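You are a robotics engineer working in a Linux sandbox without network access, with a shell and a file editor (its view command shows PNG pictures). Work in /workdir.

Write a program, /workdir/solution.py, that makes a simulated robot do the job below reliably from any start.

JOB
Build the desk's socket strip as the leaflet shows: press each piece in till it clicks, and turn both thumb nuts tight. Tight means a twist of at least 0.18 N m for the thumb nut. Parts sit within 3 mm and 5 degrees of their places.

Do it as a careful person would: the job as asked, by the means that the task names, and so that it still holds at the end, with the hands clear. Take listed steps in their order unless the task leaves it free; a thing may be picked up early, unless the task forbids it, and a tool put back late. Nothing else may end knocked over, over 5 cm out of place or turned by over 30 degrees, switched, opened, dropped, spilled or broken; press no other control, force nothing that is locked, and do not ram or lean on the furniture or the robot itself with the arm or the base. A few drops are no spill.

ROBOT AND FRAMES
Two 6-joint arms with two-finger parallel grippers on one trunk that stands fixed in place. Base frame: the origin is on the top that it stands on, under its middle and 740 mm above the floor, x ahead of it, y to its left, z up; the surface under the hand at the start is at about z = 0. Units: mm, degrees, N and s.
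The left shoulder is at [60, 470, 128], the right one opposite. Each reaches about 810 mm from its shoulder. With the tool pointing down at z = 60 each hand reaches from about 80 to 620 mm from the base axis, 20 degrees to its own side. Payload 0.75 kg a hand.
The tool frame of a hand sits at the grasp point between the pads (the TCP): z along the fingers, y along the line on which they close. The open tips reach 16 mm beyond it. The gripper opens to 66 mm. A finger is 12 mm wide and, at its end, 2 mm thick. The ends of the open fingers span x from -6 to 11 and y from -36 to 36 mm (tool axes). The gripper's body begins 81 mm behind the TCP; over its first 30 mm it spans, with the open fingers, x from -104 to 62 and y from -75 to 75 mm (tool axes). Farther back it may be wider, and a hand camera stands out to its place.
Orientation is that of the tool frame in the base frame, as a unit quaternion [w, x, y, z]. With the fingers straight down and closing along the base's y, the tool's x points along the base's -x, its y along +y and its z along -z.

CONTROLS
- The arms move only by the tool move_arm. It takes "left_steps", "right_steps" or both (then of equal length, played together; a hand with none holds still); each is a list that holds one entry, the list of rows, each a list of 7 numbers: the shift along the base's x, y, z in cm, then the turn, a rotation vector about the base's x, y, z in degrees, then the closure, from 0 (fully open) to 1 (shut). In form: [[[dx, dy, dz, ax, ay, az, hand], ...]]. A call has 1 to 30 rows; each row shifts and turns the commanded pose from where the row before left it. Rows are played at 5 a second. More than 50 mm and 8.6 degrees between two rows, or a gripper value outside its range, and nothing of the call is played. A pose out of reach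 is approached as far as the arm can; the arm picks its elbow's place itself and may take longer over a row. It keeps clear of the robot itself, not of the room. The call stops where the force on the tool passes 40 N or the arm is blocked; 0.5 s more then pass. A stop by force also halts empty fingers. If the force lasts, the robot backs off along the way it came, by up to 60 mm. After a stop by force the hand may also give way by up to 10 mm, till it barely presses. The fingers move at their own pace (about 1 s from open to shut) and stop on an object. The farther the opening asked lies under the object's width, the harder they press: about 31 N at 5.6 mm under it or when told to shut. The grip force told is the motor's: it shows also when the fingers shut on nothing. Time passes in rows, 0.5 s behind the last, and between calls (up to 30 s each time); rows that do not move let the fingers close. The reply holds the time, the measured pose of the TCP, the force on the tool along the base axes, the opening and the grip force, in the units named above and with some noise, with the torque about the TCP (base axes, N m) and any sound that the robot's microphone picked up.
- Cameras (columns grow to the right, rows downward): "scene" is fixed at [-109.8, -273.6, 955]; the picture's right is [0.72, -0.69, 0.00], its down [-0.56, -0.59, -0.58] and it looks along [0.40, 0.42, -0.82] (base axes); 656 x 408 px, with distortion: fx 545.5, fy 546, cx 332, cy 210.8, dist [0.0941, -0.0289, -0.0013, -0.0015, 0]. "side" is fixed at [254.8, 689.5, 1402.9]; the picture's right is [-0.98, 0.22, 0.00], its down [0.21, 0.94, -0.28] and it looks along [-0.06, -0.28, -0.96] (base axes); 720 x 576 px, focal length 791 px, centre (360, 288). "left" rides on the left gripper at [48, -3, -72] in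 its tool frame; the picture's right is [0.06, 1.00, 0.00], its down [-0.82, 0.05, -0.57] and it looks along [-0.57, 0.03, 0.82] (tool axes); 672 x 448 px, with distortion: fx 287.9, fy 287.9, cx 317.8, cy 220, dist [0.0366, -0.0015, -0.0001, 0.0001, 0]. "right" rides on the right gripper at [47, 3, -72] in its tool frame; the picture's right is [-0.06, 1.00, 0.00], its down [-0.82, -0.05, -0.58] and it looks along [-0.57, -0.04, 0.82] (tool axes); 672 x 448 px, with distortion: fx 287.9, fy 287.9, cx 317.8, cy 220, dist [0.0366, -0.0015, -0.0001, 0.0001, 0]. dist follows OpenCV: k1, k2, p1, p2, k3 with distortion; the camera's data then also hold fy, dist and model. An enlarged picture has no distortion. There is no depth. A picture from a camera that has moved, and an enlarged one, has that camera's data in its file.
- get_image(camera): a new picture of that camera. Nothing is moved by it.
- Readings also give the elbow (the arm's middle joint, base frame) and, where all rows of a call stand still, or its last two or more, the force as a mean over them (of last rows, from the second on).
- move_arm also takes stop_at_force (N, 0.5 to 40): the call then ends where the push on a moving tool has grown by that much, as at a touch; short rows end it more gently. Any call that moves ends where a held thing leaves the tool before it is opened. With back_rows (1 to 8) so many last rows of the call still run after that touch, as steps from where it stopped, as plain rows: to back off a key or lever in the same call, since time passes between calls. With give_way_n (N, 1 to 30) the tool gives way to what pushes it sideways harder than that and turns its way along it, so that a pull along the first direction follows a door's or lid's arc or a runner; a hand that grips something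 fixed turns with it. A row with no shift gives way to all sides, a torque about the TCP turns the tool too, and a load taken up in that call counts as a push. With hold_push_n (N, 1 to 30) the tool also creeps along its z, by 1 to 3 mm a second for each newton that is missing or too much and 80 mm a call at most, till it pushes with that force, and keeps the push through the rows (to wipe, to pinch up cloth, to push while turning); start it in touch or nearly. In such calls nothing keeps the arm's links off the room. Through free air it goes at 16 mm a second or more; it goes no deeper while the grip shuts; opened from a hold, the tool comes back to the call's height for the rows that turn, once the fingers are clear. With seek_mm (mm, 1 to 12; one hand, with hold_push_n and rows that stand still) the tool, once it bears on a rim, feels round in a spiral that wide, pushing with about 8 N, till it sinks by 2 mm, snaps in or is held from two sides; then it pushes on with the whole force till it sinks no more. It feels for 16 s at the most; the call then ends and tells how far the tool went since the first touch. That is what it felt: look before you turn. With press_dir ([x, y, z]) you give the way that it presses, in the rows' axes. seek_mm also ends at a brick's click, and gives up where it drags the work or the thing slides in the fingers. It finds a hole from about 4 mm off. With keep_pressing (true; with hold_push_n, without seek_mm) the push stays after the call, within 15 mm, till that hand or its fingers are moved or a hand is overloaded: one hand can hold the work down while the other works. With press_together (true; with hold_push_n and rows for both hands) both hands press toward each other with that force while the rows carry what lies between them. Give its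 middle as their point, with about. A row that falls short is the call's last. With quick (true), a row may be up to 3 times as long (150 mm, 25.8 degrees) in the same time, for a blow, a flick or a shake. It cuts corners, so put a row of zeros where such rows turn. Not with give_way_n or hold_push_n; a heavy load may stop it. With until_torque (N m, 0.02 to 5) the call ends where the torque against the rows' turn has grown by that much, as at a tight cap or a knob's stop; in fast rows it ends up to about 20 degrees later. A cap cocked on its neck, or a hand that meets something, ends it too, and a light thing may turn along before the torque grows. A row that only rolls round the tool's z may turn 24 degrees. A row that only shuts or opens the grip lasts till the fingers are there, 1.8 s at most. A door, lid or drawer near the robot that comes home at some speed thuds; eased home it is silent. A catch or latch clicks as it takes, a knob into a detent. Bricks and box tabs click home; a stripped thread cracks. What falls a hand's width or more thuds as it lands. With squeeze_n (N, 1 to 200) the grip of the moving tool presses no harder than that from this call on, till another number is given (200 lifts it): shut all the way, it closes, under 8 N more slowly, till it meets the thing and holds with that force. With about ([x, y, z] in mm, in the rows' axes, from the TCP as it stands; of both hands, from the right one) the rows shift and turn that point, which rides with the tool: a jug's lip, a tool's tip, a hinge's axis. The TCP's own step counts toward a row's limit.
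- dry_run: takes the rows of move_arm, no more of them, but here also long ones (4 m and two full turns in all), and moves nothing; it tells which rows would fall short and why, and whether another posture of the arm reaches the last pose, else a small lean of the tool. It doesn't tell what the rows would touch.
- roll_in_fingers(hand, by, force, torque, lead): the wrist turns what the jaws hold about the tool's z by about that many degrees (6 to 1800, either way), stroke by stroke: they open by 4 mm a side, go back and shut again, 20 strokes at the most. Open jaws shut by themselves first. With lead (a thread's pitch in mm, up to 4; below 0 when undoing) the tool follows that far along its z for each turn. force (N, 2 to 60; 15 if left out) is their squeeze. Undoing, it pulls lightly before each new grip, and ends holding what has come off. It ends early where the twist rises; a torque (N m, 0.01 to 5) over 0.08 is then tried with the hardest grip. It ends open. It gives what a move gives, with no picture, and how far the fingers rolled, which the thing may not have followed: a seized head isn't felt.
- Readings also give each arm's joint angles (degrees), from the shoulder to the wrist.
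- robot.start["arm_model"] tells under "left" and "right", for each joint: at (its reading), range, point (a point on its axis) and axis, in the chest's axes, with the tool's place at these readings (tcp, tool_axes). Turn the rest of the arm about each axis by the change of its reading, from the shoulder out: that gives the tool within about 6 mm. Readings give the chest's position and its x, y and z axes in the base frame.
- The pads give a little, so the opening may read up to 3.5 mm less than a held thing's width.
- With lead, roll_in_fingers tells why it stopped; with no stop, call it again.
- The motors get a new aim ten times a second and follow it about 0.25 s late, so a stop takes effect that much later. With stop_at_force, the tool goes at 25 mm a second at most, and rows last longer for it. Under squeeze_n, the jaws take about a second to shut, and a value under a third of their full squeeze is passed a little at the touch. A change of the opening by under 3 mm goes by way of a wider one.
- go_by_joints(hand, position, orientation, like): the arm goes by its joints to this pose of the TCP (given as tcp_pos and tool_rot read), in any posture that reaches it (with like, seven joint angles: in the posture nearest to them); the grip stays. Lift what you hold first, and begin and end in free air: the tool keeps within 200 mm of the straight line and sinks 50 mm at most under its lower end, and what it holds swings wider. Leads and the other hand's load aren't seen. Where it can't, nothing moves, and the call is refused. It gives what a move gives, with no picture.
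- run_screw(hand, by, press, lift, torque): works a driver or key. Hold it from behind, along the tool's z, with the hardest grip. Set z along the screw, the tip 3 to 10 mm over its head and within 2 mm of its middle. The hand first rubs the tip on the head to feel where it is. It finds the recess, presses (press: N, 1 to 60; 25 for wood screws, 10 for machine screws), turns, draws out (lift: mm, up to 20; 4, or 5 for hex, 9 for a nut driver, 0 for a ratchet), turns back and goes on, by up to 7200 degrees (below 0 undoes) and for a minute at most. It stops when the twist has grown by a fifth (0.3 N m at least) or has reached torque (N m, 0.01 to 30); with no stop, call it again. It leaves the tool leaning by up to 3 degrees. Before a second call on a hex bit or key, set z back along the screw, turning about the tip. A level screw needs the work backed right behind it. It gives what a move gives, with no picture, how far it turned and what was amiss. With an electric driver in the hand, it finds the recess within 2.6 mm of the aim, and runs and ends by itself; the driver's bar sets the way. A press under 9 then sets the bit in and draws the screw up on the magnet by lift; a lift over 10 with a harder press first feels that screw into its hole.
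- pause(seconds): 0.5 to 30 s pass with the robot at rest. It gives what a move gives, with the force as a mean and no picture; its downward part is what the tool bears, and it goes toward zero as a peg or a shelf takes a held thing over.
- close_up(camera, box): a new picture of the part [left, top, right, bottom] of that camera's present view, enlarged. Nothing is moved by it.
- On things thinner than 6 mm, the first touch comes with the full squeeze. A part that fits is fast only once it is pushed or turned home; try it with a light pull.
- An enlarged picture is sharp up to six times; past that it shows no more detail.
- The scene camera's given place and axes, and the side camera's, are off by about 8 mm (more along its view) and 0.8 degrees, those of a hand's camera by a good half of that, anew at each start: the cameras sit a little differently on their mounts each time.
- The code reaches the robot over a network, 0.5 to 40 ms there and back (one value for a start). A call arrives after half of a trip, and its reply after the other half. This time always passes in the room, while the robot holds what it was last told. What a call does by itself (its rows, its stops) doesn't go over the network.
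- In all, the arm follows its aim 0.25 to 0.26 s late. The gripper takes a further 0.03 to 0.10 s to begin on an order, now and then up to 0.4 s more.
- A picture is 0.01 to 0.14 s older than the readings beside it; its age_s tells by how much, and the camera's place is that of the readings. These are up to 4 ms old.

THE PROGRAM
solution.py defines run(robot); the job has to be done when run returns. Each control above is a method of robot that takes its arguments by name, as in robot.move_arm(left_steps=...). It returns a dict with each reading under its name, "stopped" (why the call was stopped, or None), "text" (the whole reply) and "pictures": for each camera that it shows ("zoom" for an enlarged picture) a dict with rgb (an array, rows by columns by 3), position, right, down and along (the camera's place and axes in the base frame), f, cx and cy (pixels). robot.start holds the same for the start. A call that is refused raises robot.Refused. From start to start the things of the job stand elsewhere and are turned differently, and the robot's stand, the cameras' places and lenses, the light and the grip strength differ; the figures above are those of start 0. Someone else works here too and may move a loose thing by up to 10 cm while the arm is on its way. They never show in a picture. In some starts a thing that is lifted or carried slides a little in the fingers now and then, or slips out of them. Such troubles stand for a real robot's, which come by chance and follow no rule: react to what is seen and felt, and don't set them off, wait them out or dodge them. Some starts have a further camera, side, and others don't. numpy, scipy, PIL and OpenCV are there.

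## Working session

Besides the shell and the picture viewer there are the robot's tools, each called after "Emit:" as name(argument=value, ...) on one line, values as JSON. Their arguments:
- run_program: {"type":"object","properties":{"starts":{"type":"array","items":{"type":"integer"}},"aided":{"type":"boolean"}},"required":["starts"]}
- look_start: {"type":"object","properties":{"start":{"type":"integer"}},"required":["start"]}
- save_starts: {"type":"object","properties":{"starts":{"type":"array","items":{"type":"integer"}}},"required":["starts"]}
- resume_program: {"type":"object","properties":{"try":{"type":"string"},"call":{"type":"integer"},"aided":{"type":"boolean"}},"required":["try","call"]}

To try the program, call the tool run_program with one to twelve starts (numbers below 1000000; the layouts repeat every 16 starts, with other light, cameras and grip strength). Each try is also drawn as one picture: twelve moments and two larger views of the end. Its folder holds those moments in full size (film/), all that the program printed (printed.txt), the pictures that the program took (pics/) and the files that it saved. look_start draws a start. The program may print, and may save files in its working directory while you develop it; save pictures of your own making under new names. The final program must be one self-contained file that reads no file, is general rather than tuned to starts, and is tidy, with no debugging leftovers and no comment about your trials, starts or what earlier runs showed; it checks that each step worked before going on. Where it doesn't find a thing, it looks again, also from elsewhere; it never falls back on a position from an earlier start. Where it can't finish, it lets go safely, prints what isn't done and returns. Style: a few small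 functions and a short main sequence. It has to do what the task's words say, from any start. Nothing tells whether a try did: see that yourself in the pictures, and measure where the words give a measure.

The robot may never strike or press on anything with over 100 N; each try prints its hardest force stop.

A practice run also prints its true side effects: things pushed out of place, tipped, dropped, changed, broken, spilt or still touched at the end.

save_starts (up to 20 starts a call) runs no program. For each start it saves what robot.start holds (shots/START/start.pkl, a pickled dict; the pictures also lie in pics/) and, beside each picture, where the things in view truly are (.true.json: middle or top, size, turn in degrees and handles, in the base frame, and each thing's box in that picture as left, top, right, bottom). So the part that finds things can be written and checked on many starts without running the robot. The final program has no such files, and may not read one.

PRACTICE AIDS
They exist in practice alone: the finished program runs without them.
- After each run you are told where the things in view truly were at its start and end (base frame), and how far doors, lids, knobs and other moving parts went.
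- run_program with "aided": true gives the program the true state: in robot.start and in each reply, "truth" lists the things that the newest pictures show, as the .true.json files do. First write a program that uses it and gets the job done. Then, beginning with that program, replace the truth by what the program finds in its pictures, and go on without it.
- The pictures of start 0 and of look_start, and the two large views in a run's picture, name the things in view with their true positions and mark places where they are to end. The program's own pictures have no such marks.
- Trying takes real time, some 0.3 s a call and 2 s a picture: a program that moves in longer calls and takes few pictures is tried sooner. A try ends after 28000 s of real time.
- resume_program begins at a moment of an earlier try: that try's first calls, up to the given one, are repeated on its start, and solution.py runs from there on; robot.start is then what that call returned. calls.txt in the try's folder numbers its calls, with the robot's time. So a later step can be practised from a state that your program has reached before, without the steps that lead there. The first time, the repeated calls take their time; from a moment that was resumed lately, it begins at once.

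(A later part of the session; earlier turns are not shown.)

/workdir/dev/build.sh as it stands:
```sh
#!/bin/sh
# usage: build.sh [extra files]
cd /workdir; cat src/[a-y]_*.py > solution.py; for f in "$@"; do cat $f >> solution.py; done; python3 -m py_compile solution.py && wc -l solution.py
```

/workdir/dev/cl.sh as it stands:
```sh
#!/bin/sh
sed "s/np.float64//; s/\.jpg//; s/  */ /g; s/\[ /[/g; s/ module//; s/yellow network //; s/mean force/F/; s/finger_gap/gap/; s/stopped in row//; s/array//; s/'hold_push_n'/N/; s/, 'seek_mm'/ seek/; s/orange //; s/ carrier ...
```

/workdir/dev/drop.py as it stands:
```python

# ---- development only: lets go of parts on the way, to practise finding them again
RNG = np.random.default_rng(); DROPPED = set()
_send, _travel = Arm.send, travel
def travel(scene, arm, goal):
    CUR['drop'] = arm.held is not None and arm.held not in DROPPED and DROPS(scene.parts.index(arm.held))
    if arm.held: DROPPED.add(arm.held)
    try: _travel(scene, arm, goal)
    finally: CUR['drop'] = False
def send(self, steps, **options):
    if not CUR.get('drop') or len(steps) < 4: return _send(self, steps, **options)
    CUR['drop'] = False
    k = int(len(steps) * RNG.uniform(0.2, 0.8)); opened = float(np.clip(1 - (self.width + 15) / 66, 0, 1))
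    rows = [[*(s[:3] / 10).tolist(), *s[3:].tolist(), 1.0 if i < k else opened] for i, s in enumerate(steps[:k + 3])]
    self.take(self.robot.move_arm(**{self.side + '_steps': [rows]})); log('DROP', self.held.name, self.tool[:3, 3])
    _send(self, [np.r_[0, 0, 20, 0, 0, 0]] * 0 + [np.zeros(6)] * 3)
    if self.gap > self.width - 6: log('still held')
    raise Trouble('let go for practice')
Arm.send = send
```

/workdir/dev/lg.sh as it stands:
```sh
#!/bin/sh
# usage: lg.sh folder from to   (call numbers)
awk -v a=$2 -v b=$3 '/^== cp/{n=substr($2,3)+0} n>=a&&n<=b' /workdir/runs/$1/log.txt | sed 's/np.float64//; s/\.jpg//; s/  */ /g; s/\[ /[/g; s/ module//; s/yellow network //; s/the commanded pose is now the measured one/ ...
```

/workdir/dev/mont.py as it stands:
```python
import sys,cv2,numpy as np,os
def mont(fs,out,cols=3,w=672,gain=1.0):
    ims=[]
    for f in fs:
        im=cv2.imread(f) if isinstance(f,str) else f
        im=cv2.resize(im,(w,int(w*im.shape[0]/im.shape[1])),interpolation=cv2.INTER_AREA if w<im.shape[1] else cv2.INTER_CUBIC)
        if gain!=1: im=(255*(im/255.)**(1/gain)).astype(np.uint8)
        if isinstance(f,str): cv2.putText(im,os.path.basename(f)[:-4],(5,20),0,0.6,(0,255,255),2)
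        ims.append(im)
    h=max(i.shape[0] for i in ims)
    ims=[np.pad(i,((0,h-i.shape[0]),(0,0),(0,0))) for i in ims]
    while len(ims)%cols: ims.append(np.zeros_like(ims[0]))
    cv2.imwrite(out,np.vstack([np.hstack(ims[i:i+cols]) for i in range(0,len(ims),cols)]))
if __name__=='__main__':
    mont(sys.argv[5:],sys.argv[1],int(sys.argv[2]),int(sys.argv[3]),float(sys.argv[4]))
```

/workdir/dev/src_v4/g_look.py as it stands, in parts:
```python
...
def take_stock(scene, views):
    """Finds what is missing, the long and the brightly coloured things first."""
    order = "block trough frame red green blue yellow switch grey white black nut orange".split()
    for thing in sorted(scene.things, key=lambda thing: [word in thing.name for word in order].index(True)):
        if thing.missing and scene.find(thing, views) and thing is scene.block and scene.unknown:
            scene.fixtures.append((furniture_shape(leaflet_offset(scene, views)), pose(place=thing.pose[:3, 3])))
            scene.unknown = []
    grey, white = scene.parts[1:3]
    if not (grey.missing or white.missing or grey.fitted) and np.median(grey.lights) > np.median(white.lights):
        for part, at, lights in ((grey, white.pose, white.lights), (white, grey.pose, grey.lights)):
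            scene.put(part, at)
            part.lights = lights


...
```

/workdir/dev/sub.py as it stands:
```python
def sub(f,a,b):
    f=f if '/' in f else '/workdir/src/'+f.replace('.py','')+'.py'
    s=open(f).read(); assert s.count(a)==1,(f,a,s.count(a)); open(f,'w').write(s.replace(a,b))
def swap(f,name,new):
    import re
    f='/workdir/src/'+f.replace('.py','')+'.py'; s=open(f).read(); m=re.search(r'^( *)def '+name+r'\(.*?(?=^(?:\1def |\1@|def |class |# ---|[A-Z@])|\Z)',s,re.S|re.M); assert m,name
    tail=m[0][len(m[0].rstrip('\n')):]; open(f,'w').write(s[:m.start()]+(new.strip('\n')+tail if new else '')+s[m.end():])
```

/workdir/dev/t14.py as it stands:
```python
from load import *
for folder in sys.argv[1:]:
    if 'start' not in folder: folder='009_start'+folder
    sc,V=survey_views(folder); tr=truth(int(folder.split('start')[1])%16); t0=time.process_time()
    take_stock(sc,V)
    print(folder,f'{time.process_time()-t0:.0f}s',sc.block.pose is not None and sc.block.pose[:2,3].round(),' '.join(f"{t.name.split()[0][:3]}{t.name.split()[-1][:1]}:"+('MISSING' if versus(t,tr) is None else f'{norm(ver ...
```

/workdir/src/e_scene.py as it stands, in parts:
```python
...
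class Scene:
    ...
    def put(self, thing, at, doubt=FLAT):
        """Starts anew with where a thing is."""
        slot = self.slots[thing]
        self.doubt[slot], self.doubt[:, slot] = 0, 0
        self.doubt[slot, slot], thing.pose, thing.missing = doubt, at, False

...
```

View /workdir/v/a.png

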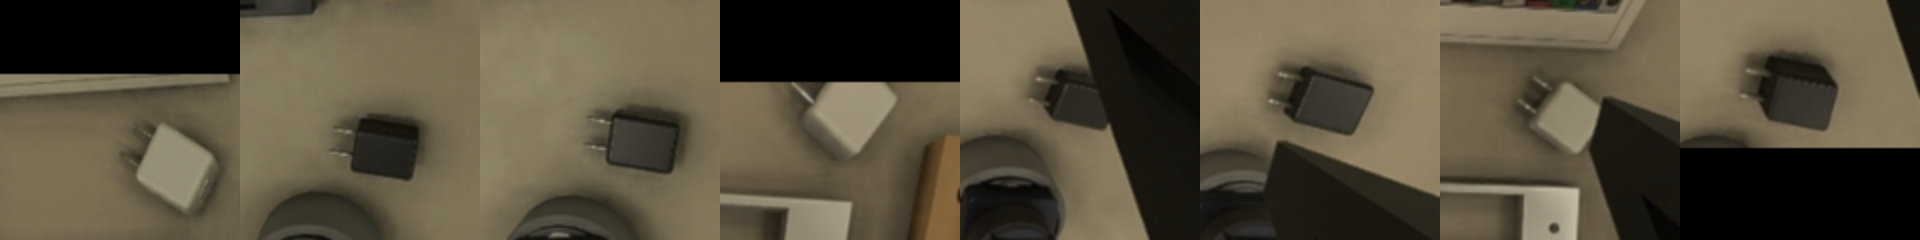

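```bash
cd /workdir/dev && python3 - <<'E'
from sub import *
sub('g_look', "switch grey white black nut orange", "switch grey socket black white nut orange")
sub('g_look', '''    grey, white = scene.parts[1:3]
    if not (grey.missing or white.missing or grey.fitted) and np.median(grey.lights) > np.median(white.lights):
        for part, at, lights in ((grey, white.pose, white.lights), (white, grey.pose, grey.lights)):
            scene.put(part, at)
            part.lights = lights
''', '''    for dark, pale in (scene.parts[1:3], scene.parts[:-3:-1]):  # these pairs differ mainly in how light they are
        if not any(part.missing or part.pose is None for part in (dark, pale)) and np.median(dark.lights) > np.median(pale.lights):
            for part, at, lights in ((dark, pale.pose, pale.lights), (pale, dark.pose, dark.lights)):
                scene.put(part, at)
                part.lights = lights
''')
E
tail -3 /tmp/t17.txt; ls ../runs | tr '\n' ' '; (timeout 570 python3 t14.py 024_start36 024_start16 024_start18 024_start23 024_start24 024_start45 021_start19 021_start21 021_start26 021_start27 > /tmp/a.txt 2>&1 &) ; timeout 570 python3 t14.py 021_start16 021_start18 021_start23 021_start24 $(cd ../runs; ls -d 020_* 019_* 2>/dev/null| head -7) 2>&1 | cut -c1-200; cat /tmp/a.txt
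```

```text
    grid = level(np.mgrid[120:480:30, -190:570:30].reshape(2, -1).T + [0, scene.block.pose[1, 3]], 8)
                                                                          ~~~~~~~~~~~~~~~~^^^^^^
TypeError: 'NoneType' object is not subscriptable
002_start4 003_start4 004_start13 004_start3 004_start4 004_start7 005_start4 005_start6 005_start9 006_start4 007_start22 007_start4 008_start4 009_start0 009_start10 009_start12 009_start13 009_start2 009_start3 009_start5 009_start6 009_start7 009_start8 010_start0 010_start4 011_start4 012_start4 013_start0 013_start4 014_start4 015_start4 016_start0 016_start10 016_start11 016_start12 016_start13 016_start2 016_start3 016_start5 016_start6 016_start7 016_start8 016_start9 017_start0 018_start0 019_start6 020_start6 021_start16 021_start17 021_start18 021_start19 021_start21 021_start23 021_start24 021_start26 021_start27 021_start31 022_start18 023_start18 024_start16 024_start18 024_start23 024_start24 024_start33 024_start36 024_start45 024_start47 021_start16 56s [363. -39.] trot:3 blam:3 grem:6 whim:7 redm:3 grem:6 blum:1 facf:4 thun:5 thun:4 yeli:6 yeli:3 orac:5 whic:7 blac:7
021_start18 54s [367.  14.] trot:3 blam:2 grem:3 whim:0 redm:4 grem:3 blum:5 facf:3 thun:2 thun:6 yeli:6/-4 yeli:3 orac:4 whic:3 blac:8
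021_start23 59s [365. -34.] trot:3 blam:5 grem:5 whim:1 redm:7 grem:5 blum:5 facf:5 thun:4 thun:5 yeli:2/-6 yeli:1 orac:4 whic:5 blac:4
021_start24 69s [ 363. -137.] trot:7 blam:5 grem:3 whim:6 redm:5 grem:5 blum:3 facf:6 thun:9 thun:5 yeli:11/-5 yeli:5/5 orac:14 whic:9 blac:15
Traceback (most recent call last):
  File "/workdir/dev/t14.py", line 4, in <module>
    sc,V=survey_views(folder); tr=truth(int(folder.split('start')[1])%16); t0=time.process_time()
         ~~~~~~~~~~~~^^^^^^^^
  File "/workdir/dev/load.py", line 33, in survey_views
    rb=Shown(); rb.start,L=calls(folder); sc=Scene(rb); V=[]; n=0
                                             ~~~~~^^^^
  File "/workdir/src/e_scene.py", line 55, in __init__
    self.arms = [Arm(robot, "left"), Arm(robot, "right")]
                 ~~~^^^^^^^^^^^^^^^
  File "/workdir/src/d_arm.py", line 27, in __init__
    self.lens = View(robot.start["pictures"][side], self.camera_in_tool(robot.start["pictures"][side]))
                     ~~~~~~~~~~~~~~~~~~~~~~~^^^^^^
KeyError: 'left'
024_start36 56s [318. -82.] trot:2 blam:4 grem:4 whim:3 redm:3 grem:4 blum:3 facf:1 thun:5 thun:2 yeli:4 yeli:2 orac:6 whic:6/5 blac:7
024_start16 55s [364. -39.] trot:4 blam:3 grem:6 whim:7 redm:3 grem:6 blum:1 facf:4 thun:6 thun:4 yeli:6 yeli:5/3 orac:5 whic:7 blac:7
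024_start18 55s [367.  13.] trot:4 blam:1 grem:4 whim:2 redm:5 grem:3 blum:4 facf:4 thun:2 thun:7 yeli:7 yeli:5 orac:5 whic:3 blac:7
024_start23 63s [366. -33.] trot:3 blam:5 grem:5 whim:0 redm:7 grem:4 blum:4 facf:4 thun:3 thun:4 yeli:3 yeli:2/3 orac:3 whic:3/-4 blac:5
```

```bash
cd /workdir && cat > dev/cfg.py <<'E'
RESUME=None; UPTO=None
DROPS=lambda index: RNG.random() < 0.3
E
dev/build.sh dev/dbg.py dev/drop.py dev/cfg.py; pkill -f t14.py
```

```text
1786 solution.py
```

Emit:
run_program(starts=[3,5,6,7,9,10,12,13], aided=true)

```text
start 3: the program ran to its end; ended at 2858 s after 1297 calls; force stops 0; side effects: none; picture: runs/025_start3/film.png
truly, at the start (base frame, mm): socket trough middle [222.0, 153.0, 26.0], turned -96.0 degrees; face frame middle [334.0, 169.0, 8.0], turned -87.0 degrees; black switch module middle [426.0, 373.0, 19.0], turned 171.0 degrees; grey fuse module middle [186.0, 393.0, 17.0], turned -93.0 degrees; white socket module middle [535.0, 451.0, 17.0], turned -144.0 degrees; red socket module middle [395.0, 449.0, 17.0], turned 77.0 degrees; green charging module middle [81.0, 303.0, 17.0], turned -79.0 degrees; blue network module middle [293.0, 451.0, 17.0], turned -130.0 degrees; thumb nut middle [106.0, 49.0, 8.0], turned 141.0 degrees; yellow network insert middle [93.0, -65.0, 15.0], turned 22.0 degrees; thumb nut middle [342.0, -164.0, 8.0], turned 84.0 degrees; yellow network insert middle [291.0, -220.0, 15.0], turned 144.0 degrees; white charger middle [132.0, -187.0, 12.0], turned -18.0 degrees; black charger middle [437.0, -159.0, 12.0], turned 49.0 degrees; orange fuse carrier middle [428.0, 189.0, 15.0], turned 16.0 degrees; blue label bottle middle [370.0, -378.0, 67.0], turned -90.0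 degrees
truly, at the end (base frame, mm): socket trough middle [215.0, 156.0, 26.0], turned -95.0 degrees; face frame middle [215.0, 157.0, 32.0], turned -95.0 degrees; black switch module middle [225.0, 278.0, 27.0], turned 85.0 degrees; grey fuse module middle [221.0, 229.0, 25.0], turned -95.0 degrees; white socket module middle [217.0, 180.0, 25.0], turned 85.0 degrees; red socket module middle [212.0, 132.0, 25.0], turned -95.0 degrees; green charging module middle [208.0, 83.0, 25.0], turned -96.0 degrees; blue network module middle [204.0, 34.0, 25.0], turned 85.0 degrees; thumb nut middle [200.0, -11.0, 48.0], turned 52.0 degrees; yellow network insert middle [203.0, 23.0, 41.0], turned -95.0 degrees; thumb nut middle [229.0, 323.0, 48.0], turned -110.0 degrees; yellow network insert middle [205.0, 45.0, 41.0], turned 85.0 degrees; white charger middle [217.0, 180.0, 52.0], turned -95.0 degrees; black charger middle [212.0, 131.0, 57.0], turned 85.0 degrees; orange fuse carrier middle [221.0, 229.0, 41.0], turned -28.0 degrees; red label bottle middle [280.0, -378.0, 67.0], turned -90.0 degrees
Trouble: let go for practice.
Trouble: the black switch module is not where it was.
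Trouble: let go for practice.
Trouble: the grey fuse module is not where it was.
Trouble: let go for practice.
Trouble: let go for practice.
Trouble: let go for practice.
Trouble: let go for practice.
Trouble: let go for practice.
Trouble: let go for practice.
Trouble: let go for practice.
The socket strip is built.

start 5: the program ran to its end; ended at 2069 s after 1035 calls; force stops 0; side effects: none; picture: runs/025_start5/film.png
truly, at the start (base frame, mm): socket trough middle [209.0, 21.0, 26.0], turned 95.0 degrees; face frame middle [390.0, 79.0, 8.0], turned -87.0 degrees; black switch module middle [213.0, 366.0, 19.0], turned 68.0 degrees; grey fuse module middle [135.0, 308.0, 17.0], turned -113.0 degrees; white socket module middle [402.0, 330.0, 17.0], turned -33.0 degrees; red socket module middle [300.0, 303.0, 17.0], turned 176.0 degrees; green charging module middle [470.0, 6.0, 17.0], turned -2.0 degrees; blue network module middle [484.0, 376.0, 17.0], turned 132.0 degrees; thumb nut middle [173.0, -204.0, 8.0], turned 108.0 degrees; yellow network insert middle [249.0, -244.0, 15.0], turned 136.0 degrees; thumb nut middle [301.0, -197.0, 8.0], turned -11.0 degrees; yellow network insert middle [467.0, -60.0, 15.0], turned 164.0 degrees; white charger middle [302.0, 60.0, 12.0], turned 128.0 degrees; black charger middle [631.0, -188.0, 12.0], turned -35.0 degrees; orange fuse carrier middle [493.0, 183.0, 15.0], turned 32.0 degrees; blue spray head middle [341.0, -340.0, 37.0], turned -90.0 degrees
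truly, at the end (base frame, mm): socket trough middle [209.0, 21.0, 26.0], turned 95.0 degrees; face frame middle [209.0, 21.0, 32.0], turned -85.0 degrees; black switch module middle [220.0, -101.0, 28.0], turned -85.0 degrees; grey fuse module middle [216.0, -52.0, 25.0], turned -85.0 degrees; white socket module middle [211.0, -3.0, 25.0], turned 96.0 degrees; red socket module middle [207.0, 46.0, 25.0], turned 95.0 degrees; green charging module middle [202.0, 94.0, 25.0], turned 95.0 degrees; blue network module middle [198.0, 143.0, 25.0], turned 95.0 degrees; thumb nut middle [224.0, -146.0, 48.0], turned 156.0 degrees; yellow network insert middle [199.0, 132.0, 41.0], turned -85.0 degrees; thumb nut middle [194.0, 188.0, 48.0], turned -128.0 degrees; yellow network insert middle [197.0, 154.0, 41.0], turned -85.0 degrees; white charger middle [211.0, -4.0, 52.0], turned 96.0 degrees; black charger middle [207.0, 46.0, 57.0], turned 95.0 degrees; orange fuse carrier middle [216.0, -52.0, 41.0], turned -7.0 degrees; red label bottle middle [330.0, -428.0, 67.0], turned -90.0 degrees
Trouble: let go for practice.
Trouble: the grey fuse module is not where it was.
Trouble: let go for practice.
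Trouble: let go for practice.
Trouble: let go for practice.
The socket strip is built.

start 6: the program ran to its end; ended at 2538 s after 1158 calls; force stops 0; side effects: none; picture: runs/025_start6/film.png
truly, at the start (base frame, mm): socket trough middle [305.0, 130.0, 26.0], turned -92.0 degrees; face frame middle [426.0, 106.0, 8.0], turned 84.0 degrees; black switch module middle [293.0, 388.0, 19.0], turned -113.0 degrees; grey fuse module middle [539.0, 416.0, 17.0], turned -159.0 degrees; white socket module middle [407.0, 388.0, 17.0], turned 110.0 degrees; red socket module middle [213.0, 98.0, 17.0], turned 53.0 degrees; green charging module middle [140.0, 301.0, 17.0], turned -103.0 degrees; blue network module middle [163.0, 180.0, 17.0], turned 116.0 degrees; thumb nut middle [360.0, -196.0, 8.0], turned -132.0 degrees; yellow network insert middle [476.0, -222.0, 15.0], turned 22.0 degrees; thumb nut middle [431.0, -198.0, 8.0], turned -169.0 degrees; yellow network insert middle [485.0, -293.0, 15.0], turned 100.0 degrees; white charger middle [58.0, -84.0, 12.0], turned -177.0 degrees; black charger middle [248.0, -195.0, 12.0], turned 157.0 degrees; orange fuse carrier middle [189.0, -124.0, 15.0], turned 175.0 degrees; red spray head middle [251.0, -340.0, 37.0], turned -90.0 degrees
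truly, at the end (base frame, mm): socket trough middle [300.0, 125.0, 26.0], turned -92.0 degrees; face frame middle [300.0, 126.0, 32.0], turned 88.0 degrees; black switch module middle [305.0, 247.0, 27.0], turned -93.0 degrees; grey fuse module middle [303.0, 198.0, 25.0], turned -93.0 degrees; white socket module middle [301.0, 150.0, 27.0], turned 88.0 degrees; red socket module middle [299.0, 101.0, 25.0], turned 87.0 degrees; green charging module middle [297.0, 52.0, 25.0], turned -93.0 degrees; blue network module middle [294.0, 3.0, 25.0], turned 88.0 degrees; thumb nut middle [292.0, -43.0, 48.0], turned -103.0 degrees; yellow network insert middle [295.0, 14.0, 41.0], turned -93.0 degrees; thumb nut middle [307.0, 293.0, 48.0], turned -125.0 degrees; yellow network insert middle [294.0, -8.0, 41.0], turned -92.0 degrees; white charger middle [301.0, 152.0, 54.0], turned 88.0 degrees; black charger middle [299.0, 101.0, 58.0], turned -93.0 degrees; orange fuse carrier middle [303.0, 199.0, 41.0], turned 5.0 degrees; red label bottle middle [330.0, -428.0, 67.0], turned -90.0 degrees
Trouble: let go for practice.
Trouble: let go for practice.
Trouble: let go for practice.
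Trouble: let go for practice.
Trouble: the left arm was stopped: stopped in row 10 (left hand): the held thing left the tool; the commanded pose is now the measured one.
Trouble: let go for practice.
Trouble: there is no clear way for the right hand.
Trouble: the black charger is not down in its seat.
Trouble: the trough is not where it was.
Trouble: the trough is not where it was.
Trouble: the trough is not where it was.
The socket strip is built.

start 7: the program ran to its end; ended at 1447 s after 862 calls; force stops 0; side effects: none; picture: runs/025_start7/film.png
truly, at the start (base frame, mm): socket trough middle [316.0, 233.0, 26.0], turned -88.0 degrees; face frame middle [454.0, 231.0, 8.0], turned -83.0 degrees; black switch module middle [511.0, 557.0, 19.0], turned -27.0 degrees; grey fuse module middle [212.0, 528.0, 17.0], turned -134.0 degrees; white socket module middle [421.0, 483.0, 17.0], turned -146.0 degrees; red socket module middle [524.0, 472.0, 17.0], turned -155.0 degrees; green charging module middle [212.0, 217.0, 17.0], turned 169.0 degrees; blue network module middle [340.0, 554.0, 17.0], turned -95.0 degrees; thumb nut middle [92.0, 119.0, 8.0], turned 102.0 degrees; yellow network insert middle [331.0, -141.0, 15.0], turned -52.0 degrees; thumb nut middle [202.0, 146.0, 8.0], turned 167.0 degrees; yellow network insert middle [459.0, 19.0, 15.0], turned -91.0 degrees; white charger middle [112.0, -85.0, 12.0], turned -140.0 degrees; black charger middle [505.0, -124.0, 12.0], turned -162.0 degrees; orange fuse carrier middle [206.0, -34.0, 15.0], turned 114.0 degrees; red spray head middle [251.0, -240.0, 37.0], turned -90.0 degrees
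truly, at the end (base frame, mm): socket trough middle [310.0, 231.0, 26.0], turned -89.0 degrees; face frame middle [311.0, 231.0, 32.0], turned -90.0 degrees; black switch module middle [309.0, 354.0, 28.0], turned -89.0 degrees; grey fuse module middle [309.0, 305.0, 25.0], turned 91.0 degrees; white socket module middle [310.0, 256.0, 25.0], turned 90.0 degrees; red socket module middle [310.0, 207.0, 25.0], turned 90.0 degrees; green charging module middle [311.0, 158.0, 26.0], turned 91.0 degrees; blue network module middle [311.0, 109.0, 25.0], turned 91.0 degrees; thumb nut middle [308.0, 399.0, 48.0], turned 132.0 degrees; yellow network insert middle [312.0, 98.0, 41.0], turned 91.0 degrees; thumb nut middle [312.0, 63.0, 48.0], turned 71.0 degrees; yellow network insert middle [311.0, 120.0, 42.0], turned 91.0 degrees; white charger middle [310.0, 257.0, 53.0], turned -90.0 degrees; black charger middle [310.0, 206.0, 57.0], turned 90.0 degrees; orange fuse carrier middle [309.0, 305.0, 41.0], turned -97.0 degrees; red label bottle middle [330.0, -328.0, 67.0], turned -90.0 degrees
Trouble: let go for practice.
The socket strip is built.

start 9: the program ran to its end; ended at 2362 s after 1146 calls; force stops 0; side effects: none; picture: runs/025_start9/film.png
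truly, at the start (base frame, mm): socket trough middle [308.0, 97.0, 26.0], turned -92.0 degrees; face frame middle [397.0, 102.0, 8.0], turned -87.0 degrees; black switch module middle [164.0, 98.0, 19.0], turned -90.0 degrees; grey fuse module middle [318.0, 353.0, 17.0], turned 17.0 degrees; white socket module middle [370.0, 450.0, 17.0], turned 178.0 degrees; red socket module middle [108.0, 305.0, 17.0], turned 51.0 degrees; green charging module middle [488.0, 482.0, 17.0], turned -94.0 degrees; blue network module middle [277.0, 446.0, 17.0], turned 34.0 degrees; thumb nut middle [96.0, -28.0, 8.0], turned -143.0 degrees; yellow network insert middle [461.0, -27.0, 15.0], turned -78.0 degrees; thumb nut middle [568.0, -164.0, 8.0], turned 147.0 degrees; yellow network insert middle [498.0, 11.0, 15.0], turned 45.0 degrees; white charger middle [202.0, -232.0, 12.0], turned -73.0 degrees; black charger middle [301.0, -227.0, 12.0], turned 3.0 degrees; orange fuse carrier middle [348.0, -275.0, 15.0], turned -22.0 degrees; red spray head middle [251.0, -340.0, 37.0], turned -90.0 degrees
truly, at the end (base frame, mm): socket trough middle [301.0, 87.0, 26.0], turned -92.0 degrees; face frame middle [301.0, 87.0, 32.0], turned -92.0 degrees; black switch module middle [305.0, 209.0, 27.0], turned -91.0 degrees; grey fuse module middle [303.0, 160.0, 25.0], turned -92.0 degrees; white socket module middle [302.0, 111.0, 25.0], turned 88.0 degrees; red socket module middle [300.0, 62.0, 25.0], turned -92.0 degrees; green charging module middle [299.0, 13.0, 25.0], turned 89.0 degrees; blue network module middle [297.0, -36.0, 25.0], turned 88.0 degrees; thumb nut middle [306.0, 254.0, 48.0], turned 58.0 degrees; yellow network insert middle [297.0, -47.0, 41.0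], turned 89.0 degrees; thumb nut middle [296.0, -81.0, 48.0], turned -45.0 degrees; yellow network insert middle [297.0, -25.0, 41.0], turned 88.0 degrees; white charger middle [302.0, 111.0, 53.0], turned 88.0 degrees; black charger middle [300.0, 62.0, 57.0], turned 88.0 degrees; orange fuse carrier middle [303.0, 160.0, 41.0], turned 173.0 degrees; red label bottle middle [330.0, -428.0, 67.0], turned -90.0 degrees
Trouble: let go for practice.
Trouble: let go for practice.
Trouble: let go for practice.
Trouble: let go for practice.
Trouble: the blue network module is not where it was.
Trouble: let go for practice.
Trouble: let go for practice.
Trouble: the trough is not where it was.
Trouble: the trough is not where it was.
The socket strip is built.

start 10: the program ran to its end; ended at 2138 s after 783 calls; force stops 0; side effects: none; picture: runs/025_start10/film.png
truly, at the start (base frame, mm): socket trough middle [177.0, 72.0, 26.0], turned 118.0 degrees; face frame middle [410.0, 127.0, 8.0], turned -111.0 degrees; black switch module middle [252.0, 311.0, 19.0], turned -43.0 degrees; grey fuse module middle [527.0, 373.0, 17.0], turned 105.0 degrees; white socket module middle [623.0, 430.0, 17.0], turned -124.0 degrees; red socket module middle [450.0, 361.0, 17.0], turned -86.0 degrees; green charging module middle [382.0, 391.0, 17.0], turned -13.0 degrees; blue network module middle [137.0, 330.0, 17.0], turned -123.0 degrees; thumb nut middle [140.0, -153.0, 8.0], turned 153.0 degrees; yellow network insert middle [507.0, -128.0, 15.0], turned -73.0 degrees; thumb nut middle [405.0, -217.0, 8.0], turned -166.0 degrees; yellow network insert middle [349.0, -180.0, 15.0], turned 167.0 degrees; white charger middle [323.0, -270.0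, 12.0], turned 32.0 degrees; black charger middle [564.0, -248.0, 12.0], turned 111.0 degrees; orange fuse carrier middle [493.0, -85.0, 15.0], turned -96.0 degrees; blue spray head middle [341.0, -340.0, 37.0], turned -90.0 degrees
truly, at the end (base frame, mm): socket trough middle [253.0, -2.0, 26.0], turned -134.0 degrees; face frame middle [248.0, 68.0, 44.0], turned 147.0 degrees; black switch module middle [337.0, 86.0, 31.0], turned -134.0 degrees; grey fuse module middle [304.0, 51.0, 25.0], turned 136.0 degrees; white socket module middle [270.0, 15.0, 25.0], turned 46.0 degrees; red socket module middle [236.0, -20.0, 25.0], turned 45.0 degrees; green charging module middle [201.0, -55.0, 25.0], turned -134.0 degrees; blue network module middle [167.0, -90.0, 25.0], turned -135.0 degrees; thumb nut middle [133.0, -162.0, 8.0], turned 150.0 degrees; yellow network insert middle [507.0, -128.0, 15.0], turned -73.0 degrees; thumb nut middle [405.0, -217.0, 8.0], turned -166.0 degrees; yellow network insert middle [349.0, -180.0, 15.0], turned 167.0 degrees; white charger middle [323.0, -270.0, 12.0], turned 32.0 degrees; black charger middle [564.0, -248.0, 12.0], turned 111.0 degrees; orange fuse carrier middle [493.0, -85.0, 15.0], turned -96.0 degrees; red label bottle middle [330.0, -428.0, 67.0], turned -90.0 degrees
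Trouble: let go for practice.
Trouble: the white socket module does not sit in the fingers as it should.
Trouble: the white socket module is not where it was.
Trouble: the white socket module is not where it was.
Trouble: the white socket module was not found.
Trouble: the white socket module was not found.
Trouble: let go for practice.
Trouble: the face frame is not where it was.
solution.py:439: RuntimeWarning: Mean of empty slice.
  share = seen.mean()
  ret = ret.dtype.type(ret / rcount)
Trouble: the face frame does not sit in the fingers as it should.
Trouble: the face frame does not sit in the fingers as it should.
Trouble: the face frame does not sit in the fingers as it should.
Trouble: the face frame does not sit in the fingers as it should.
Trouble: the trough is not where it was.
Trouble: the left arm was stopped: stopped in row 7 (left hand): the arm was blocked; the commanded pose is now the measured one.
Trouble: the left arm was stopped: stopped in row 9 (left hand): the arm was blocked; the commanded pose is now the measured one.
Trouble: the left arm was stopped: stopped in row 8 (left hand): the arm was blocked; the commanded pose is now the measured one.
Trouble: the left arm was stopped: stopped in row 6 (left hand): the arm was blocked; the commanded pose is now the measured one.
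Not fitted: face frame, thumb nut, thumb nut, yellow network insert, yellow network insert, orange fuse carrier, white charger, black charger.

start 12: the program ran to its end; ended at 2198 s after 1041 calls; force stops 2, the hardest at 42 N; side effects: none; picture: runs/025_start12/film.png
truly, at the start (base frame, mm): socket trough middle [292.0, 266.0, 26.0], turned -85.0 degrees; face frame middle [172.0, 132.0, 8.0], turned 90.0 degrees; black switch module middle [404.0, 473.0, 19.0], turned -80.0 degrees; grey fuse module middle [485.0, 166.0, 17.0], turned -18.0 degrees; white socket module middle [389.0, 147.0, 17.0], turned 73.0 degrees; red socket module middle [82.0, 291.0, 17.0], turned -8.0 degrees; green charging module middle [416.0, 364.0, 17.0], turned -131.0 degrees; blue network module middle [430.0, 274.0, 17.0], turned -37.0 degrees; thumb nut middle [318.0, -36.0, 8.0], turned -133.0 degrees; yellow network insert middle [310.0, -99.0, 15.0], turned 27.0 degrees; thumb nut middle [285.0, -262.0, 8.0], turned 43.0 degrees; yellow network insert middle [186.0, -299.0, 15.0], turned -28.0 degrees; white charger middle [476.0, 14.0, 12.0], turned 151.0 degrees; black charger middle [440.0, -61.0, 12.0], turned 102.0 degrees; orange fuse carrier middle [271.0, 34.0, 15.0], turned -162.0 degrees; blue label bottle middle [420.0, -428.0, 67.0], turned -90.0 degrees
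truly, at the end (base frame, mm): socket trough middle [295.0, 269.0, 26.0], turned -86.0 degrees; face frame middle [295.0, 268.0, 32.0], turned 94.0 degrees; black switch module middle [285.0, 391.0, 27.0], turned -85.0 degrees; grey fuse module middle [289.0, 342.0, 25.0], turned -176.0 degrees; white socket module middle [293.0, 293.0, 25.0], turned 94.0 degrees; red socket module middle [296.0, 244.0, 25.0], turned -86.0 degrees; green charging module middle [300.0, 195.0, 25.0], turned 94.0 degrees; blue network module middle [304.0, 147.0, 25.0], turned -86.0 degrees; thumb nut middle [308.0, 101.0, 48.0], turned 6.0 degrees; yellow network insert middle [303.0, 158.0, 41.0], turned -86.0 degrees; thumb nut middle [282.0, 436.0, 48.0], turned -113.0 degrees; yellow network insert middle [305.0, 136.0, 41.0], turned 94.0 degrees; white charger middle [293.0, 293.0, 52.0], turned -86.0 degrees; black charger middle [296.0, 244.0, 57.0], turned -86.0 degrees; orange fuse carrier middle [289.0, 342.0, 41.0], turned -81.0 degrees; red label bottle middle [330.0, -428.0, 67.0], turned -90.0 degrees
Trouble: let go for practice.
Trouble: let go for practice.
Trouble: let go for practice.
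Trouble: the left arm was stopped.
Trouble: let go for practice.
Trouble: let go for practice.
Trouble: let go for practice.
The socket strip is built.

start 13: the program ran to its end; ended at 1952 s after 1040 calls; force stops 0; side effects: none; picture: runs/025_start13/film.png
truly, at the start (base frame, mm): socket trough middle [176.0, 131.0, 26.0], turned -75.0 degrees; face frame middle [403.0, 129.0, 8.0], turned -91.0 degrees; black switch module middle [478.0, 292.0, 19.0], turned -76.0 degrees; grey fuse module middle [577.0, 387.0, 17.0], turned -46.0 degrees; white socket module middle [321.0, 198.0, 17.0], turned 16.0 degrees; red socket module middle [339.0, 405.0, 17.0], turned -169.0 degrees; green charging module middle [482.0, 125.0, 17.0], turned -101.0 degrees; blue network module middle [434.0, 424.0, 17.0], turned -126.0 degrees; thumb nut middle [210.0, -104.0, 8.0], turned -114.0 degrees; yellow network insert middle [301.0, -28.0, 15.0], turned 131.0 degrees; thumb nut middle [115.0, -141.0, 8.0], turned -45.0 degrees; yellow network insert middle [509.0, -68.0, 15.0], turned 165.0 degrees; white charger middle [561.0, -163.0, 12.0], turned -88.0 degrees; black charger middle [308.0, -230.0, 12.0], turned -119.0 degrees; orange fuse carrier middle [329.0, 13.0, 15.0], turned -86.0 degrees; red spray head middle [251.0, -340.0, 37.0], turned -90.0 degrees
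truly, at the end (base frame, mm): socket trough middle [173.0, 129.0, 26.0], turned -75.0 degrees; face frame middle [173.0, 130.0, 32.0], turned -75.0 degrees; black switch module middle [142.0, 248.0, 27.0], turned 105.0 degrees; grey fuse module middle [154.0, 200.0, 25.0], turned 104.0 degrees; white socket module middle [167.0, 153.0, 25.0], turned -75.0 degrees; red socket module middle [179.0, 106.0, 25.0], turned 105.0 degrees; green charging module middle [191.0, 58.0, 25.0], turned 104.0 degrees; blue network module middle [204.0, 11.0, 25.0], turned 105.0 degrees; thumb nut middle [215.0, -33.0, 48.0], turned -143.0 degrees; yellow network insert middle [201.0, 21.0, 41.0], turned 105.0 degrees; thumb nut middle [131.0, 292.0, 48.0], turned -29.0 degrees; yellow network insert middle [207.0, 0.0, 41.0], turned -75.0 degrees; white charger middle [167.0, 153.0, 52.0], turned 105.0 degrees; black charger middle [179.0, 106.0, 57.0], turned 105.0 degrees; orange fuse carrier middle [154.0, 200.0, 41.0], turned -146.0 degrees; red label bottle middle [330.0, -428.0, 67.0], turned -90.0 degrees
Trouble: let go for practice.
Trouble: the thumb nut is not where it was.
Trouble: let go for practice.
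Trouble: the orange fuse carrier is not where it was.
Trouble: the orange fuse carrier is not where it was.
Trouble: the orange fuse carrier was not found.
Trouble: let go for practice.
Trouble: the black charger did not go in.
The socket strip is built.
```

```bash
cd /workdir; awk '/^== .*white charger$/{f=1} f' runs/025_start6/log.txt | grep -v "^     f" | sed 's/np.float64//; s/  */ /g; s/array//' | cut -c1-190 | head -100
```

```text
== cp851 cpu=705 white charger
 fetch #851 t=1801.9 white charger [ 54.5 -85.6 9.5] yaw 176 tilt 90
 -> [('left', 'width', (37.0), 'gap', 35.8, 'lean', 0)]
== cp859 cpu=708 white charger
 set_down #860 t=1815.5 left
 #864 {'hold_push_n': 2} t: 1828.8 | mean force: [0.22, 0.04, 3.42] | finger_gap: 35.8
== cp867 cpu=711 white charger
 fetch #867 t=1834.0 white charger [120. 127.7 9.5] yaw -90 tilt 90
 -> [('left', 'width', (37.0), 'gap', 35.7, 'lean', 40)]
== cp876 cpu=713 white charger
 line_up #877 t=1852.3 left
 #878 t: 1855.4 | finger_gap: 0.2 | heard: thud | stopped in row 10: the held thing left the tool
!! #878 Trouble('the left arm was stopped: stopped in row 10 (left hand): the held thing left the tool; the commanded pose is now the measured one')
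 recover #878 t=1855.4 left
== cp880 cpu=713 white charger
 search #880 t=1857.5 white charger [123.9 128.1 16. ] yaw -87 tilt 90 MISSING
 find white charger [ 98.5 132.9 6.9] yaw -99 tilt 106
 study True white charger [100.1 132.5 9.5] yaw -94 tilt 90 13.7
== cp894 cpu=794 white charger
 fetch #894 t=1922.9 white charger [100.1 132.5 9.5] yaw -94 tilt 90
 -> [('left', 'width', (37.0), 'gap', 35.8, 'lean', 40)]
== cp904 cpu=795 white charger
 line_up #905 t=1971.4 left
 -> (([-0.4, -0.1, 20.6, 0.2, 0.3, -0.2]), 'lean', 55)
 press_in #920 t=1991.6 left
 #925 {'hold_push_n': 5} t: 1998.3 | mean force: [-3.72, 2.14, 5.31] | finger_gap: 35.8
 #927 {'hold_push_n': 15, 'seek_mm': 3} t: 2003.9 | mean force: [-2.41, 2.24, 7.61] | finger_gap: 35.8 | went: [0.9, 0.0, -8.2] | stopped in row 13: sank
 -> (([ 0.5, -0.4, 4.2, -3. , -0. , -0.4]), 'clicks', 7)
== cp931 cpu=798 white charger
 push_home #931 t=2010.7 white charger [300.4 143. 55.7] yaw 87 tilt 3
 #937 {'hold_push_n': 8} t: 2025.0 | mean force: [-0.62, 0.59, 8.98] | finger_gap: 12.3
 #939 {'hold_push_n': 24} t: 2031.1 | mean force: [-3.61, 6.25, 23.17] | finger_gap: 12.5 | heard: snap
 height_in_seat #941 t=2035.2 white charger [300.4 143. 55.7] yaw 87 tilt 3
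 -> ('sits', 'white charger', (-0.8), ([ 1.2, -0.1, -0.8, -0.3, -0.3, -0.3]))
== cp942 cpu=800 black charger
 fetch #942 t=2035.2 black charger [ 247.5 -201.6 9.4] yaw 157 tilt 90
 -> [('left', 'width', (37.0), 'gap', 35.7, 'lean', 40)]
== cp954 cpu=800 black charger
 line_up #955 t=2049.6 left
 #956 t: 2054.9 | finger_gap: 51.9 | heard: thud
DROP black charger [ 251.8 -108.6 138.9]
!! #957 Trouble('let go for practice')
 recover #957 t=2056.7 left
== cp959 cpu=803 black charger
 search #959 t=2058.8 black charger [ 244.5 -124.7 44. ] yaw 147 tilt 71 MISSING
 find black charger [ 44.9 -39.8 6. ] yaw -46 tilt 86
!! #970 Trouble('there is no clear way for the right hand')
 recover #970 t=2124.1 right
== cp972 cpu=862 black charger
 fetch #972 t=2127.8 black charger [ 44.9 -39.8 6. ] yaw -46 tilt 86
 -> []
== cp974 cpu=862 black charger
 fetch #974 t=2131.5 black charger [ 47.7 -42.3 14.4] yaw -34 tilt 88
 -> [('right', 'width', (24.0), 'gap', 23.0, 'lean', 37)]
== cp984 cpu=864 black charger
 line_up #985 t=2149.0 right
 -> (([ 0.6, 0.7, 24.4, 0.2, -0.2, -0.3]), 'lean', 40)
 press_in #1015 t=2184.8 right
 #1028 {'hold_push_n': 5} t: 2197.3 | mean force: [-4.2, -2.77, 5.77] | finger_gap: 22.8
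 #1030 {'hold_push_n': 15, 'seek_mm': 3} t: 2211.0 | mean force: [0.13, 0.43, 8.23] | finger_gap: 22.8 | went: [-3.5, -9.0, -0.5]
 -> (([ 18.1, -6.6, -12.5, 0.2, -3.2, 0.9]), 'clicks', 2)
== cp1034 cpu=868 black charger
 push_home #1034 t=2216.8 black charger [292.3 82.4 44.2] yaw 88 tilt 3
 #1041 {'hold_push_n': 8} t: 2234.2 | mean force: [-0.25, 1.1, 8.08] | finger_gap: 12.2
 #1043 {'hold_push_n': 24} t: 2240.2 | mean force: [-2.78, 5.66, 22.92] | finger_gap: 12.4
 push_home #1045 t=2244.4 black charger [292.3 82.4 44.2] yaw 88 tilt 3
 #1050 {'hold_push_n': 8} t: 2252.1 | mean force: [-0.38, 1.01, 7.71] | finger_gap: 12.1
 #1052 {'hold_push_n': 30} t: 2258.2 | mean force: [-3.25, 6.37, 27.59] | finger_gap: 12.6
 height_in_seat #1054 t=2262.3 black charger [292.3 82.4 44.2] yaw 88 tilt 3
 -> ('sits', 'black charger', inf, ([ 17.8, -6.6, -12.5, 0.2, -3.2, 0.9]))
 height_in_seat #1055 t=2262.3 black charger [292.3 82.4 44.2] yaw 88 tilt 3 MISSING
 -> ('sits', 'black charger', inf, ([ 17.9, -6.7, -12.5, 0.2, -3.2, 0.9]))
 height_in_seat #1056 t=2262.3 black charger [292.3 82.4 44.2] yaw 88 tilt 3 MISSING
 -> ('sits', 'black charger', inf, ([ 17.7, -6.3, -12.5, 0.2, -3.2, 1. ]))
 recover #1057 t=2262.3 left
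== cp1058 cpu=871 black charger
 search #1058 t=2265.3 black charger [292.3 82.4 44.2] yaw 88 tilt 3 MISSING
 find black charger [287.1 62.2 51.5] yaw 98 tilt 76
 study True black charger [291.3 68.8 56.8] yaw 61 tilt 90 12.4
== cp1072 cpu=955 black charger
 fetch #1072 t=2330.8 black charger [291.3 68.8 56.8] yaw 61 tilt 90
 -> []
== cp1075 cpu=956 black charger
 fetch #1075 t=2364.1 black charger [291.6 79. 57.7] yaw -90 tilt 89
 -> []
== cp1078 cpu=957 black charger
 fetch #1078 t=2375.4 black charger [291.6 91.1 58.1] yaw -79 tilt 90
 -> [('right', 'width', (24.0), 'gap', 23.0, 'lean', 39)]
== cp1087 cpu=959 black charger
 line_up #1088 t=2392.9 right
!! #1100 Trouble('the trough is not where it was')
 recover #1100 t=2408.5 right
== cp1102 cpu=960 black charger
 search #1102 t=2411.4 trough [301.9 134.3 14.7] yaw -92 tilt 0 MISSING
 find trough [300.7 124.7 14.8] yaw -93 tilt 0
== cp1109 cpu=963 black charger
 line_up #1111 t=2436.4 right
!! #1113 Trouble('the trough is not where it was')
 recover #1113 t=2442.0 right
== cp1114 cpu=963 black charger
```

```bash
cd /workdir && dev/lg.sh 025_start6 984 1033 | cut -c1-140; dev/lg.sh 025_start6 1087 1200 | cut -c1-170 | tail -42; grep -n "pop" runs/025_*/log.txt runs/024_*/log.txt | cut -c1-200
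```

```text
== cp984 cpu=864 black charger
 f985_322 black charger s0.63 c1.00 sh1.00 m3.6 [2.3 -1.2 1.7 -1.7 -1.9 -0.9]
 line_up #985 t=2149.0 right
 f988_323 black charger s0.66 c0.83 sh1.00 m2.3 [-0.5 -4.8 -0.7 7.4 -0.4 -0.5]
 f988_324 trough s0.84 c0.82 sh0.56 m14.1 [3.5 0.5 1.8 -0. -0.3 -0.1]
 f990_325 black charger s0.71 c0.83 sh1.00 m3.1 [-0.2 -3. -1.3 -3.9 0.4 -0.5]
 f990_326 trough s0.82 c0.78 sh0.55 m13.6 [1.1 0.1 0.4 -0. -0.1 0. ]
 f1003_327 black charger s0.70 c0.85 sh1.00 m3.0 [0.1 0.4 0.9 3.3 0.3 0.7]
 f1003_328 trough s0.79 c0.73 sh0.54 m12.1 [0.3 0.6 0.5 0. -0. -0. ]
 -> (array([0.6, 0.7, 24.4, 0.2, -0.2, -0.3]), 'lean', 40)
 press_in #1015 t=2184.8 right
 #1028 {'hold_push_n': 5} t: 2197.3 | mean force: [-4.2, -2.77, 5.77] | finger_gap: 22.8
 #1030 {'hold_push_n': 15, 'seek_mm': 3} t: 2211.0 | mean force: [0.13, 0.43, 8.23] | finger_gap: 22.8 | went: [-3.5, -9.0, -0.5]
 f1032_329 black charger s0.59 c0.90 sh0.65 m2.1 [0.1 1.1 6. -1.6 -0.1 0.4]
 f1032_330 trough s0.67 c0.72 sh0.31 m5.6 [0.9 5.5 -0.2 0. 0.2 -0. ]
 -> (array([18.1, -6.6, -12.5, 0.2, -3.2, 0.9]), 'clicks', 2)
 search #1102 t=2411.4 trough [301.9 134.3 14.7] yaw -92 tilt 0 MISSING
 find trough [300.7 124.7 14.8] yaw -93 tilt 0
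== cp1109 cpu=963 black charger
 f1111_365 black charger s0.92 c1.00 sh0.94 m6.5 [-1.7 -0.8 0.3 0.3 -2.9 -0.2]
 line_up #1111 t=2436.4 right
 f1113_366 black charger s0.86 c0.97 sh0.92 m4.6 [-0.7 2. 1.9 3.7 -0.3 -0.9]
 f1113_367 trough s0.45 c0.76 sh0.09 m0.9 [0.7 -0.8 0.1 -0. 0.2 -0.1]
!! #1113 Trouble('the trough is not where it was')
 recover #1113 t=2442.0 right
== cp1114 cpu=963 black charger
 search #1114 t=2443.3 trough [300.7 124.7 14.8] yaw -93 tilt 0 MISSING
 find trough [300.3 125.3 14.9] yaw -93 tilt 0
== cp1121 cpu=966 black charger
 f1123_368 black charger s0.92 c1.00 sh0.94 m6.6 [-2.5 -0.5 0.8 0.4 3.7 -0.1]
 line_up #1123 t=2468.1 right
 f1125_369 black charger s0.79 c0.95 sh0.94 m5.1 [-0.3 2.2 0.5 -1.9 -0.3 0.1]
 f1125_370 trough s0.36 c0.72 sh0.09 m-0.2 [-1.1 -1.3 -0.6 0. 0.2 -4.7]
!! #1125 Trouble('the trough is not where it was')
 recover #1125 t=2473.6 right
== cp1126 cpu=966 black charger
 search #1126 t=2474.9 trough [300.3 125.3 14.9] yaw -93 tilt 0 MISSING
 find trough [300.1 125.2 14.9] yaw -93 tilt 0
== cp1133 cpu=968 black charger
 f1135_371 black charger s0.93 c1.00 sh0.94 m6.7 [-1.9 -0.7 2. 0.6 -2. -0.1]
 line_up #1135 t=2500.5 right
 f1137_372 black charger s0.72 c0.97 sh0.96 m4.8 [-0.5 4.5 -0.1 6.2 -0.5 -0.4]
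 f1137_373 trough s0.64 c0.83 sh0.09 m2.7 [1.9 -1.2 -0.5 0. 0.7 0.6]
 f1139_374 black charger s0.74 c0.98 sh0.95 m5.2 [-0.3 0.1 0.1 -0.7 -0. 0.2]
 f1139_375 trough s0.65 c0.60 sh0.08 m2.5 [0.3 0.1 0.1 -0.3 -0.2 0. ]
 f1145_376 black charger s0.91 c0.93 sh0.92 m5.2 [-0.5 -2.2 1.5 -2.2 0.4 0.4]
 f1145_377 trough s0.69 c0.89 sh0.09 m4.4 [-0.3 -0.2 -0.3 -0.3 -0. 0.1]
 -> (array([0.2, 0.4, 21.7, 0.1, -0.4, 0. ]), 'lean', 52)
 press_in #1146 t=2513.5 right
 #1151 {'hold_push_n': 5} t: 2520.3 | mean force: [-1.21, -0.83, 4.17] | finger_gap: 22.7
 #1153 {'hold_push_n': 15, 'seek_mm': 3} t: 2527.4 | mean force: [-1.86, -1.25, 7.65] | finger_gap: 22.7 | went: [0.2, 2.1, -5.7] | heard: snap | stopped in row 15: sank
 -> (array([-3.7, -0.2, -1.4, 0.4, -1.1, 0.3]), 'clicks', 3)
== cp1156 cpu=970 black charger
 height_in_seat #1156 t=2532.6 black charger [300.1 104.5 55.6] yaw 88 tilt 1
 f1157_378 trough s0.67 c0.92 sh0.31 m7.6 [0.8 3.7 -0. 0.3 -0.1 -0.3]
 f1157_379 black charger s0.93 c0.98 sh0.51 m5.0 [0.2 0.8 -0.6 -1.3 0.3 0.2]
 -> ('sits', 'black charger', (-0.6), array([-0.9, 0.2, -0.6, -0.3, -1.3, 0.2]))
END 1158 2538.4
runs/025_start12/log.txt:575:  #751  t: 1538.2 | finger_gap: 22.9 | heard: pop
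runs/025_start13/log.txt:491:  #665 {'hold_push_n': 15, 'seek_mm': 3} t: 1126.2 | mean force: [-0.6, 0.1, 9.03] | finger_gap: 15.8 | went: [-0.1, 0.0, 0.0] | heard: pop | stopped in row 15: sank
runs/025_start13/log.txt:494:  #667  t: 1129.8 | mean force: [1.21, 0.83, 4.58] | finger_gap: 24.8 | heard: pop
runs/025_start3/log.txt:750:  #1020  t: 2303.3 | finger_gap: 24.8 | heard: pop
runs/025_start3/log.txt:781:  #1076  t: 2390.2 | finger_gap: 24.6 | heard: pop
runs/025_start7/log.txt:471:  #645 {'hold_push_n': 1} t: 1072.0 | mean force: [-0.5, 1.0, 2.14] | finger_gap: 15.7 | heard: pop
runs/025_start9/log.txt:606:  #844 {'hold_push_n': 1} t: 1751.3 | mean force: [0.53, 0.82, 1.95] | finger_gap: 16.0 | heard: pop
runs/024_start18/log.txt:479:  #664  t: 1090.4 | mean force: [-0.81, 0.87, -0.44] | finger_gap: 25.0 | heard: pop
runs/024_start23/log.txt:453:  #675 {'hold_push_n': 1} t: 999.8 | mean force: [0.26, 0.45, 1.34] | finger_gap: 14.2 | heard: pop
runs/024_start24/log.txt:432:  #578  t: 910.0 | finger_gap: 22.7 | heard: pop
runs/024_start33/log.txt:476:  #667  t: 1199.7 | finger_gap: 25.1 | heard: pop
runs/024_start36/log.txt:466:  #593  t: 962.8 | finger_gap: 25.2 | heard: pop
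runs/024_start47/log.txt:516:  #719  t: 1145.2 | finger_gap: 23.1 | heard: pop
```

```bash
cd /workdir && R=runs/025_start6; python3 dev/mont.py v/a.png 3 600 1.0 $R/f985_322.jpg $R/f988_323.jpg $R/f1003_327.jpg $R/f1032_329.jpg $R/f1157_378.jpg $R/f1125_370.jpg; ls $R/film | tr '\n' ' '; grep -n "white socket" $R/log.txt | grep sits; grep -n "heard" $R/log.txt | sed 's/  */ /g' | awk '{print $2, $0}' | grep -o "^#[0-9]*\|heard: [a-z, ]*" | tr '\n' ' '
```

```text
00_0s.png 01_48s.png 02_117s.png 03_219s.png 04_422s.png 05_595s.png 06_839s.png 07_1169s.png 08_1537s.png 09_1908s.png 10_2234s.png 11_2538s.png 143:   -> ('sits', 'white socket module', np.float64(0.1), array([ 0.2, -0. ,  0.1,  0.1, -0.3, -0.1]))
#54 heard: snap  #67 heard: thud #170 heard: snap  #198 heard: snap  #259 heard: snap  #295 heard: snap  #321 heard: snap  #510 heard: thud #688 heard: snap #746 heard: snap #847 heard: snap  #878 heard: thud  #939 heard: snap #956 heard: thud #1153 heard: snap  
```

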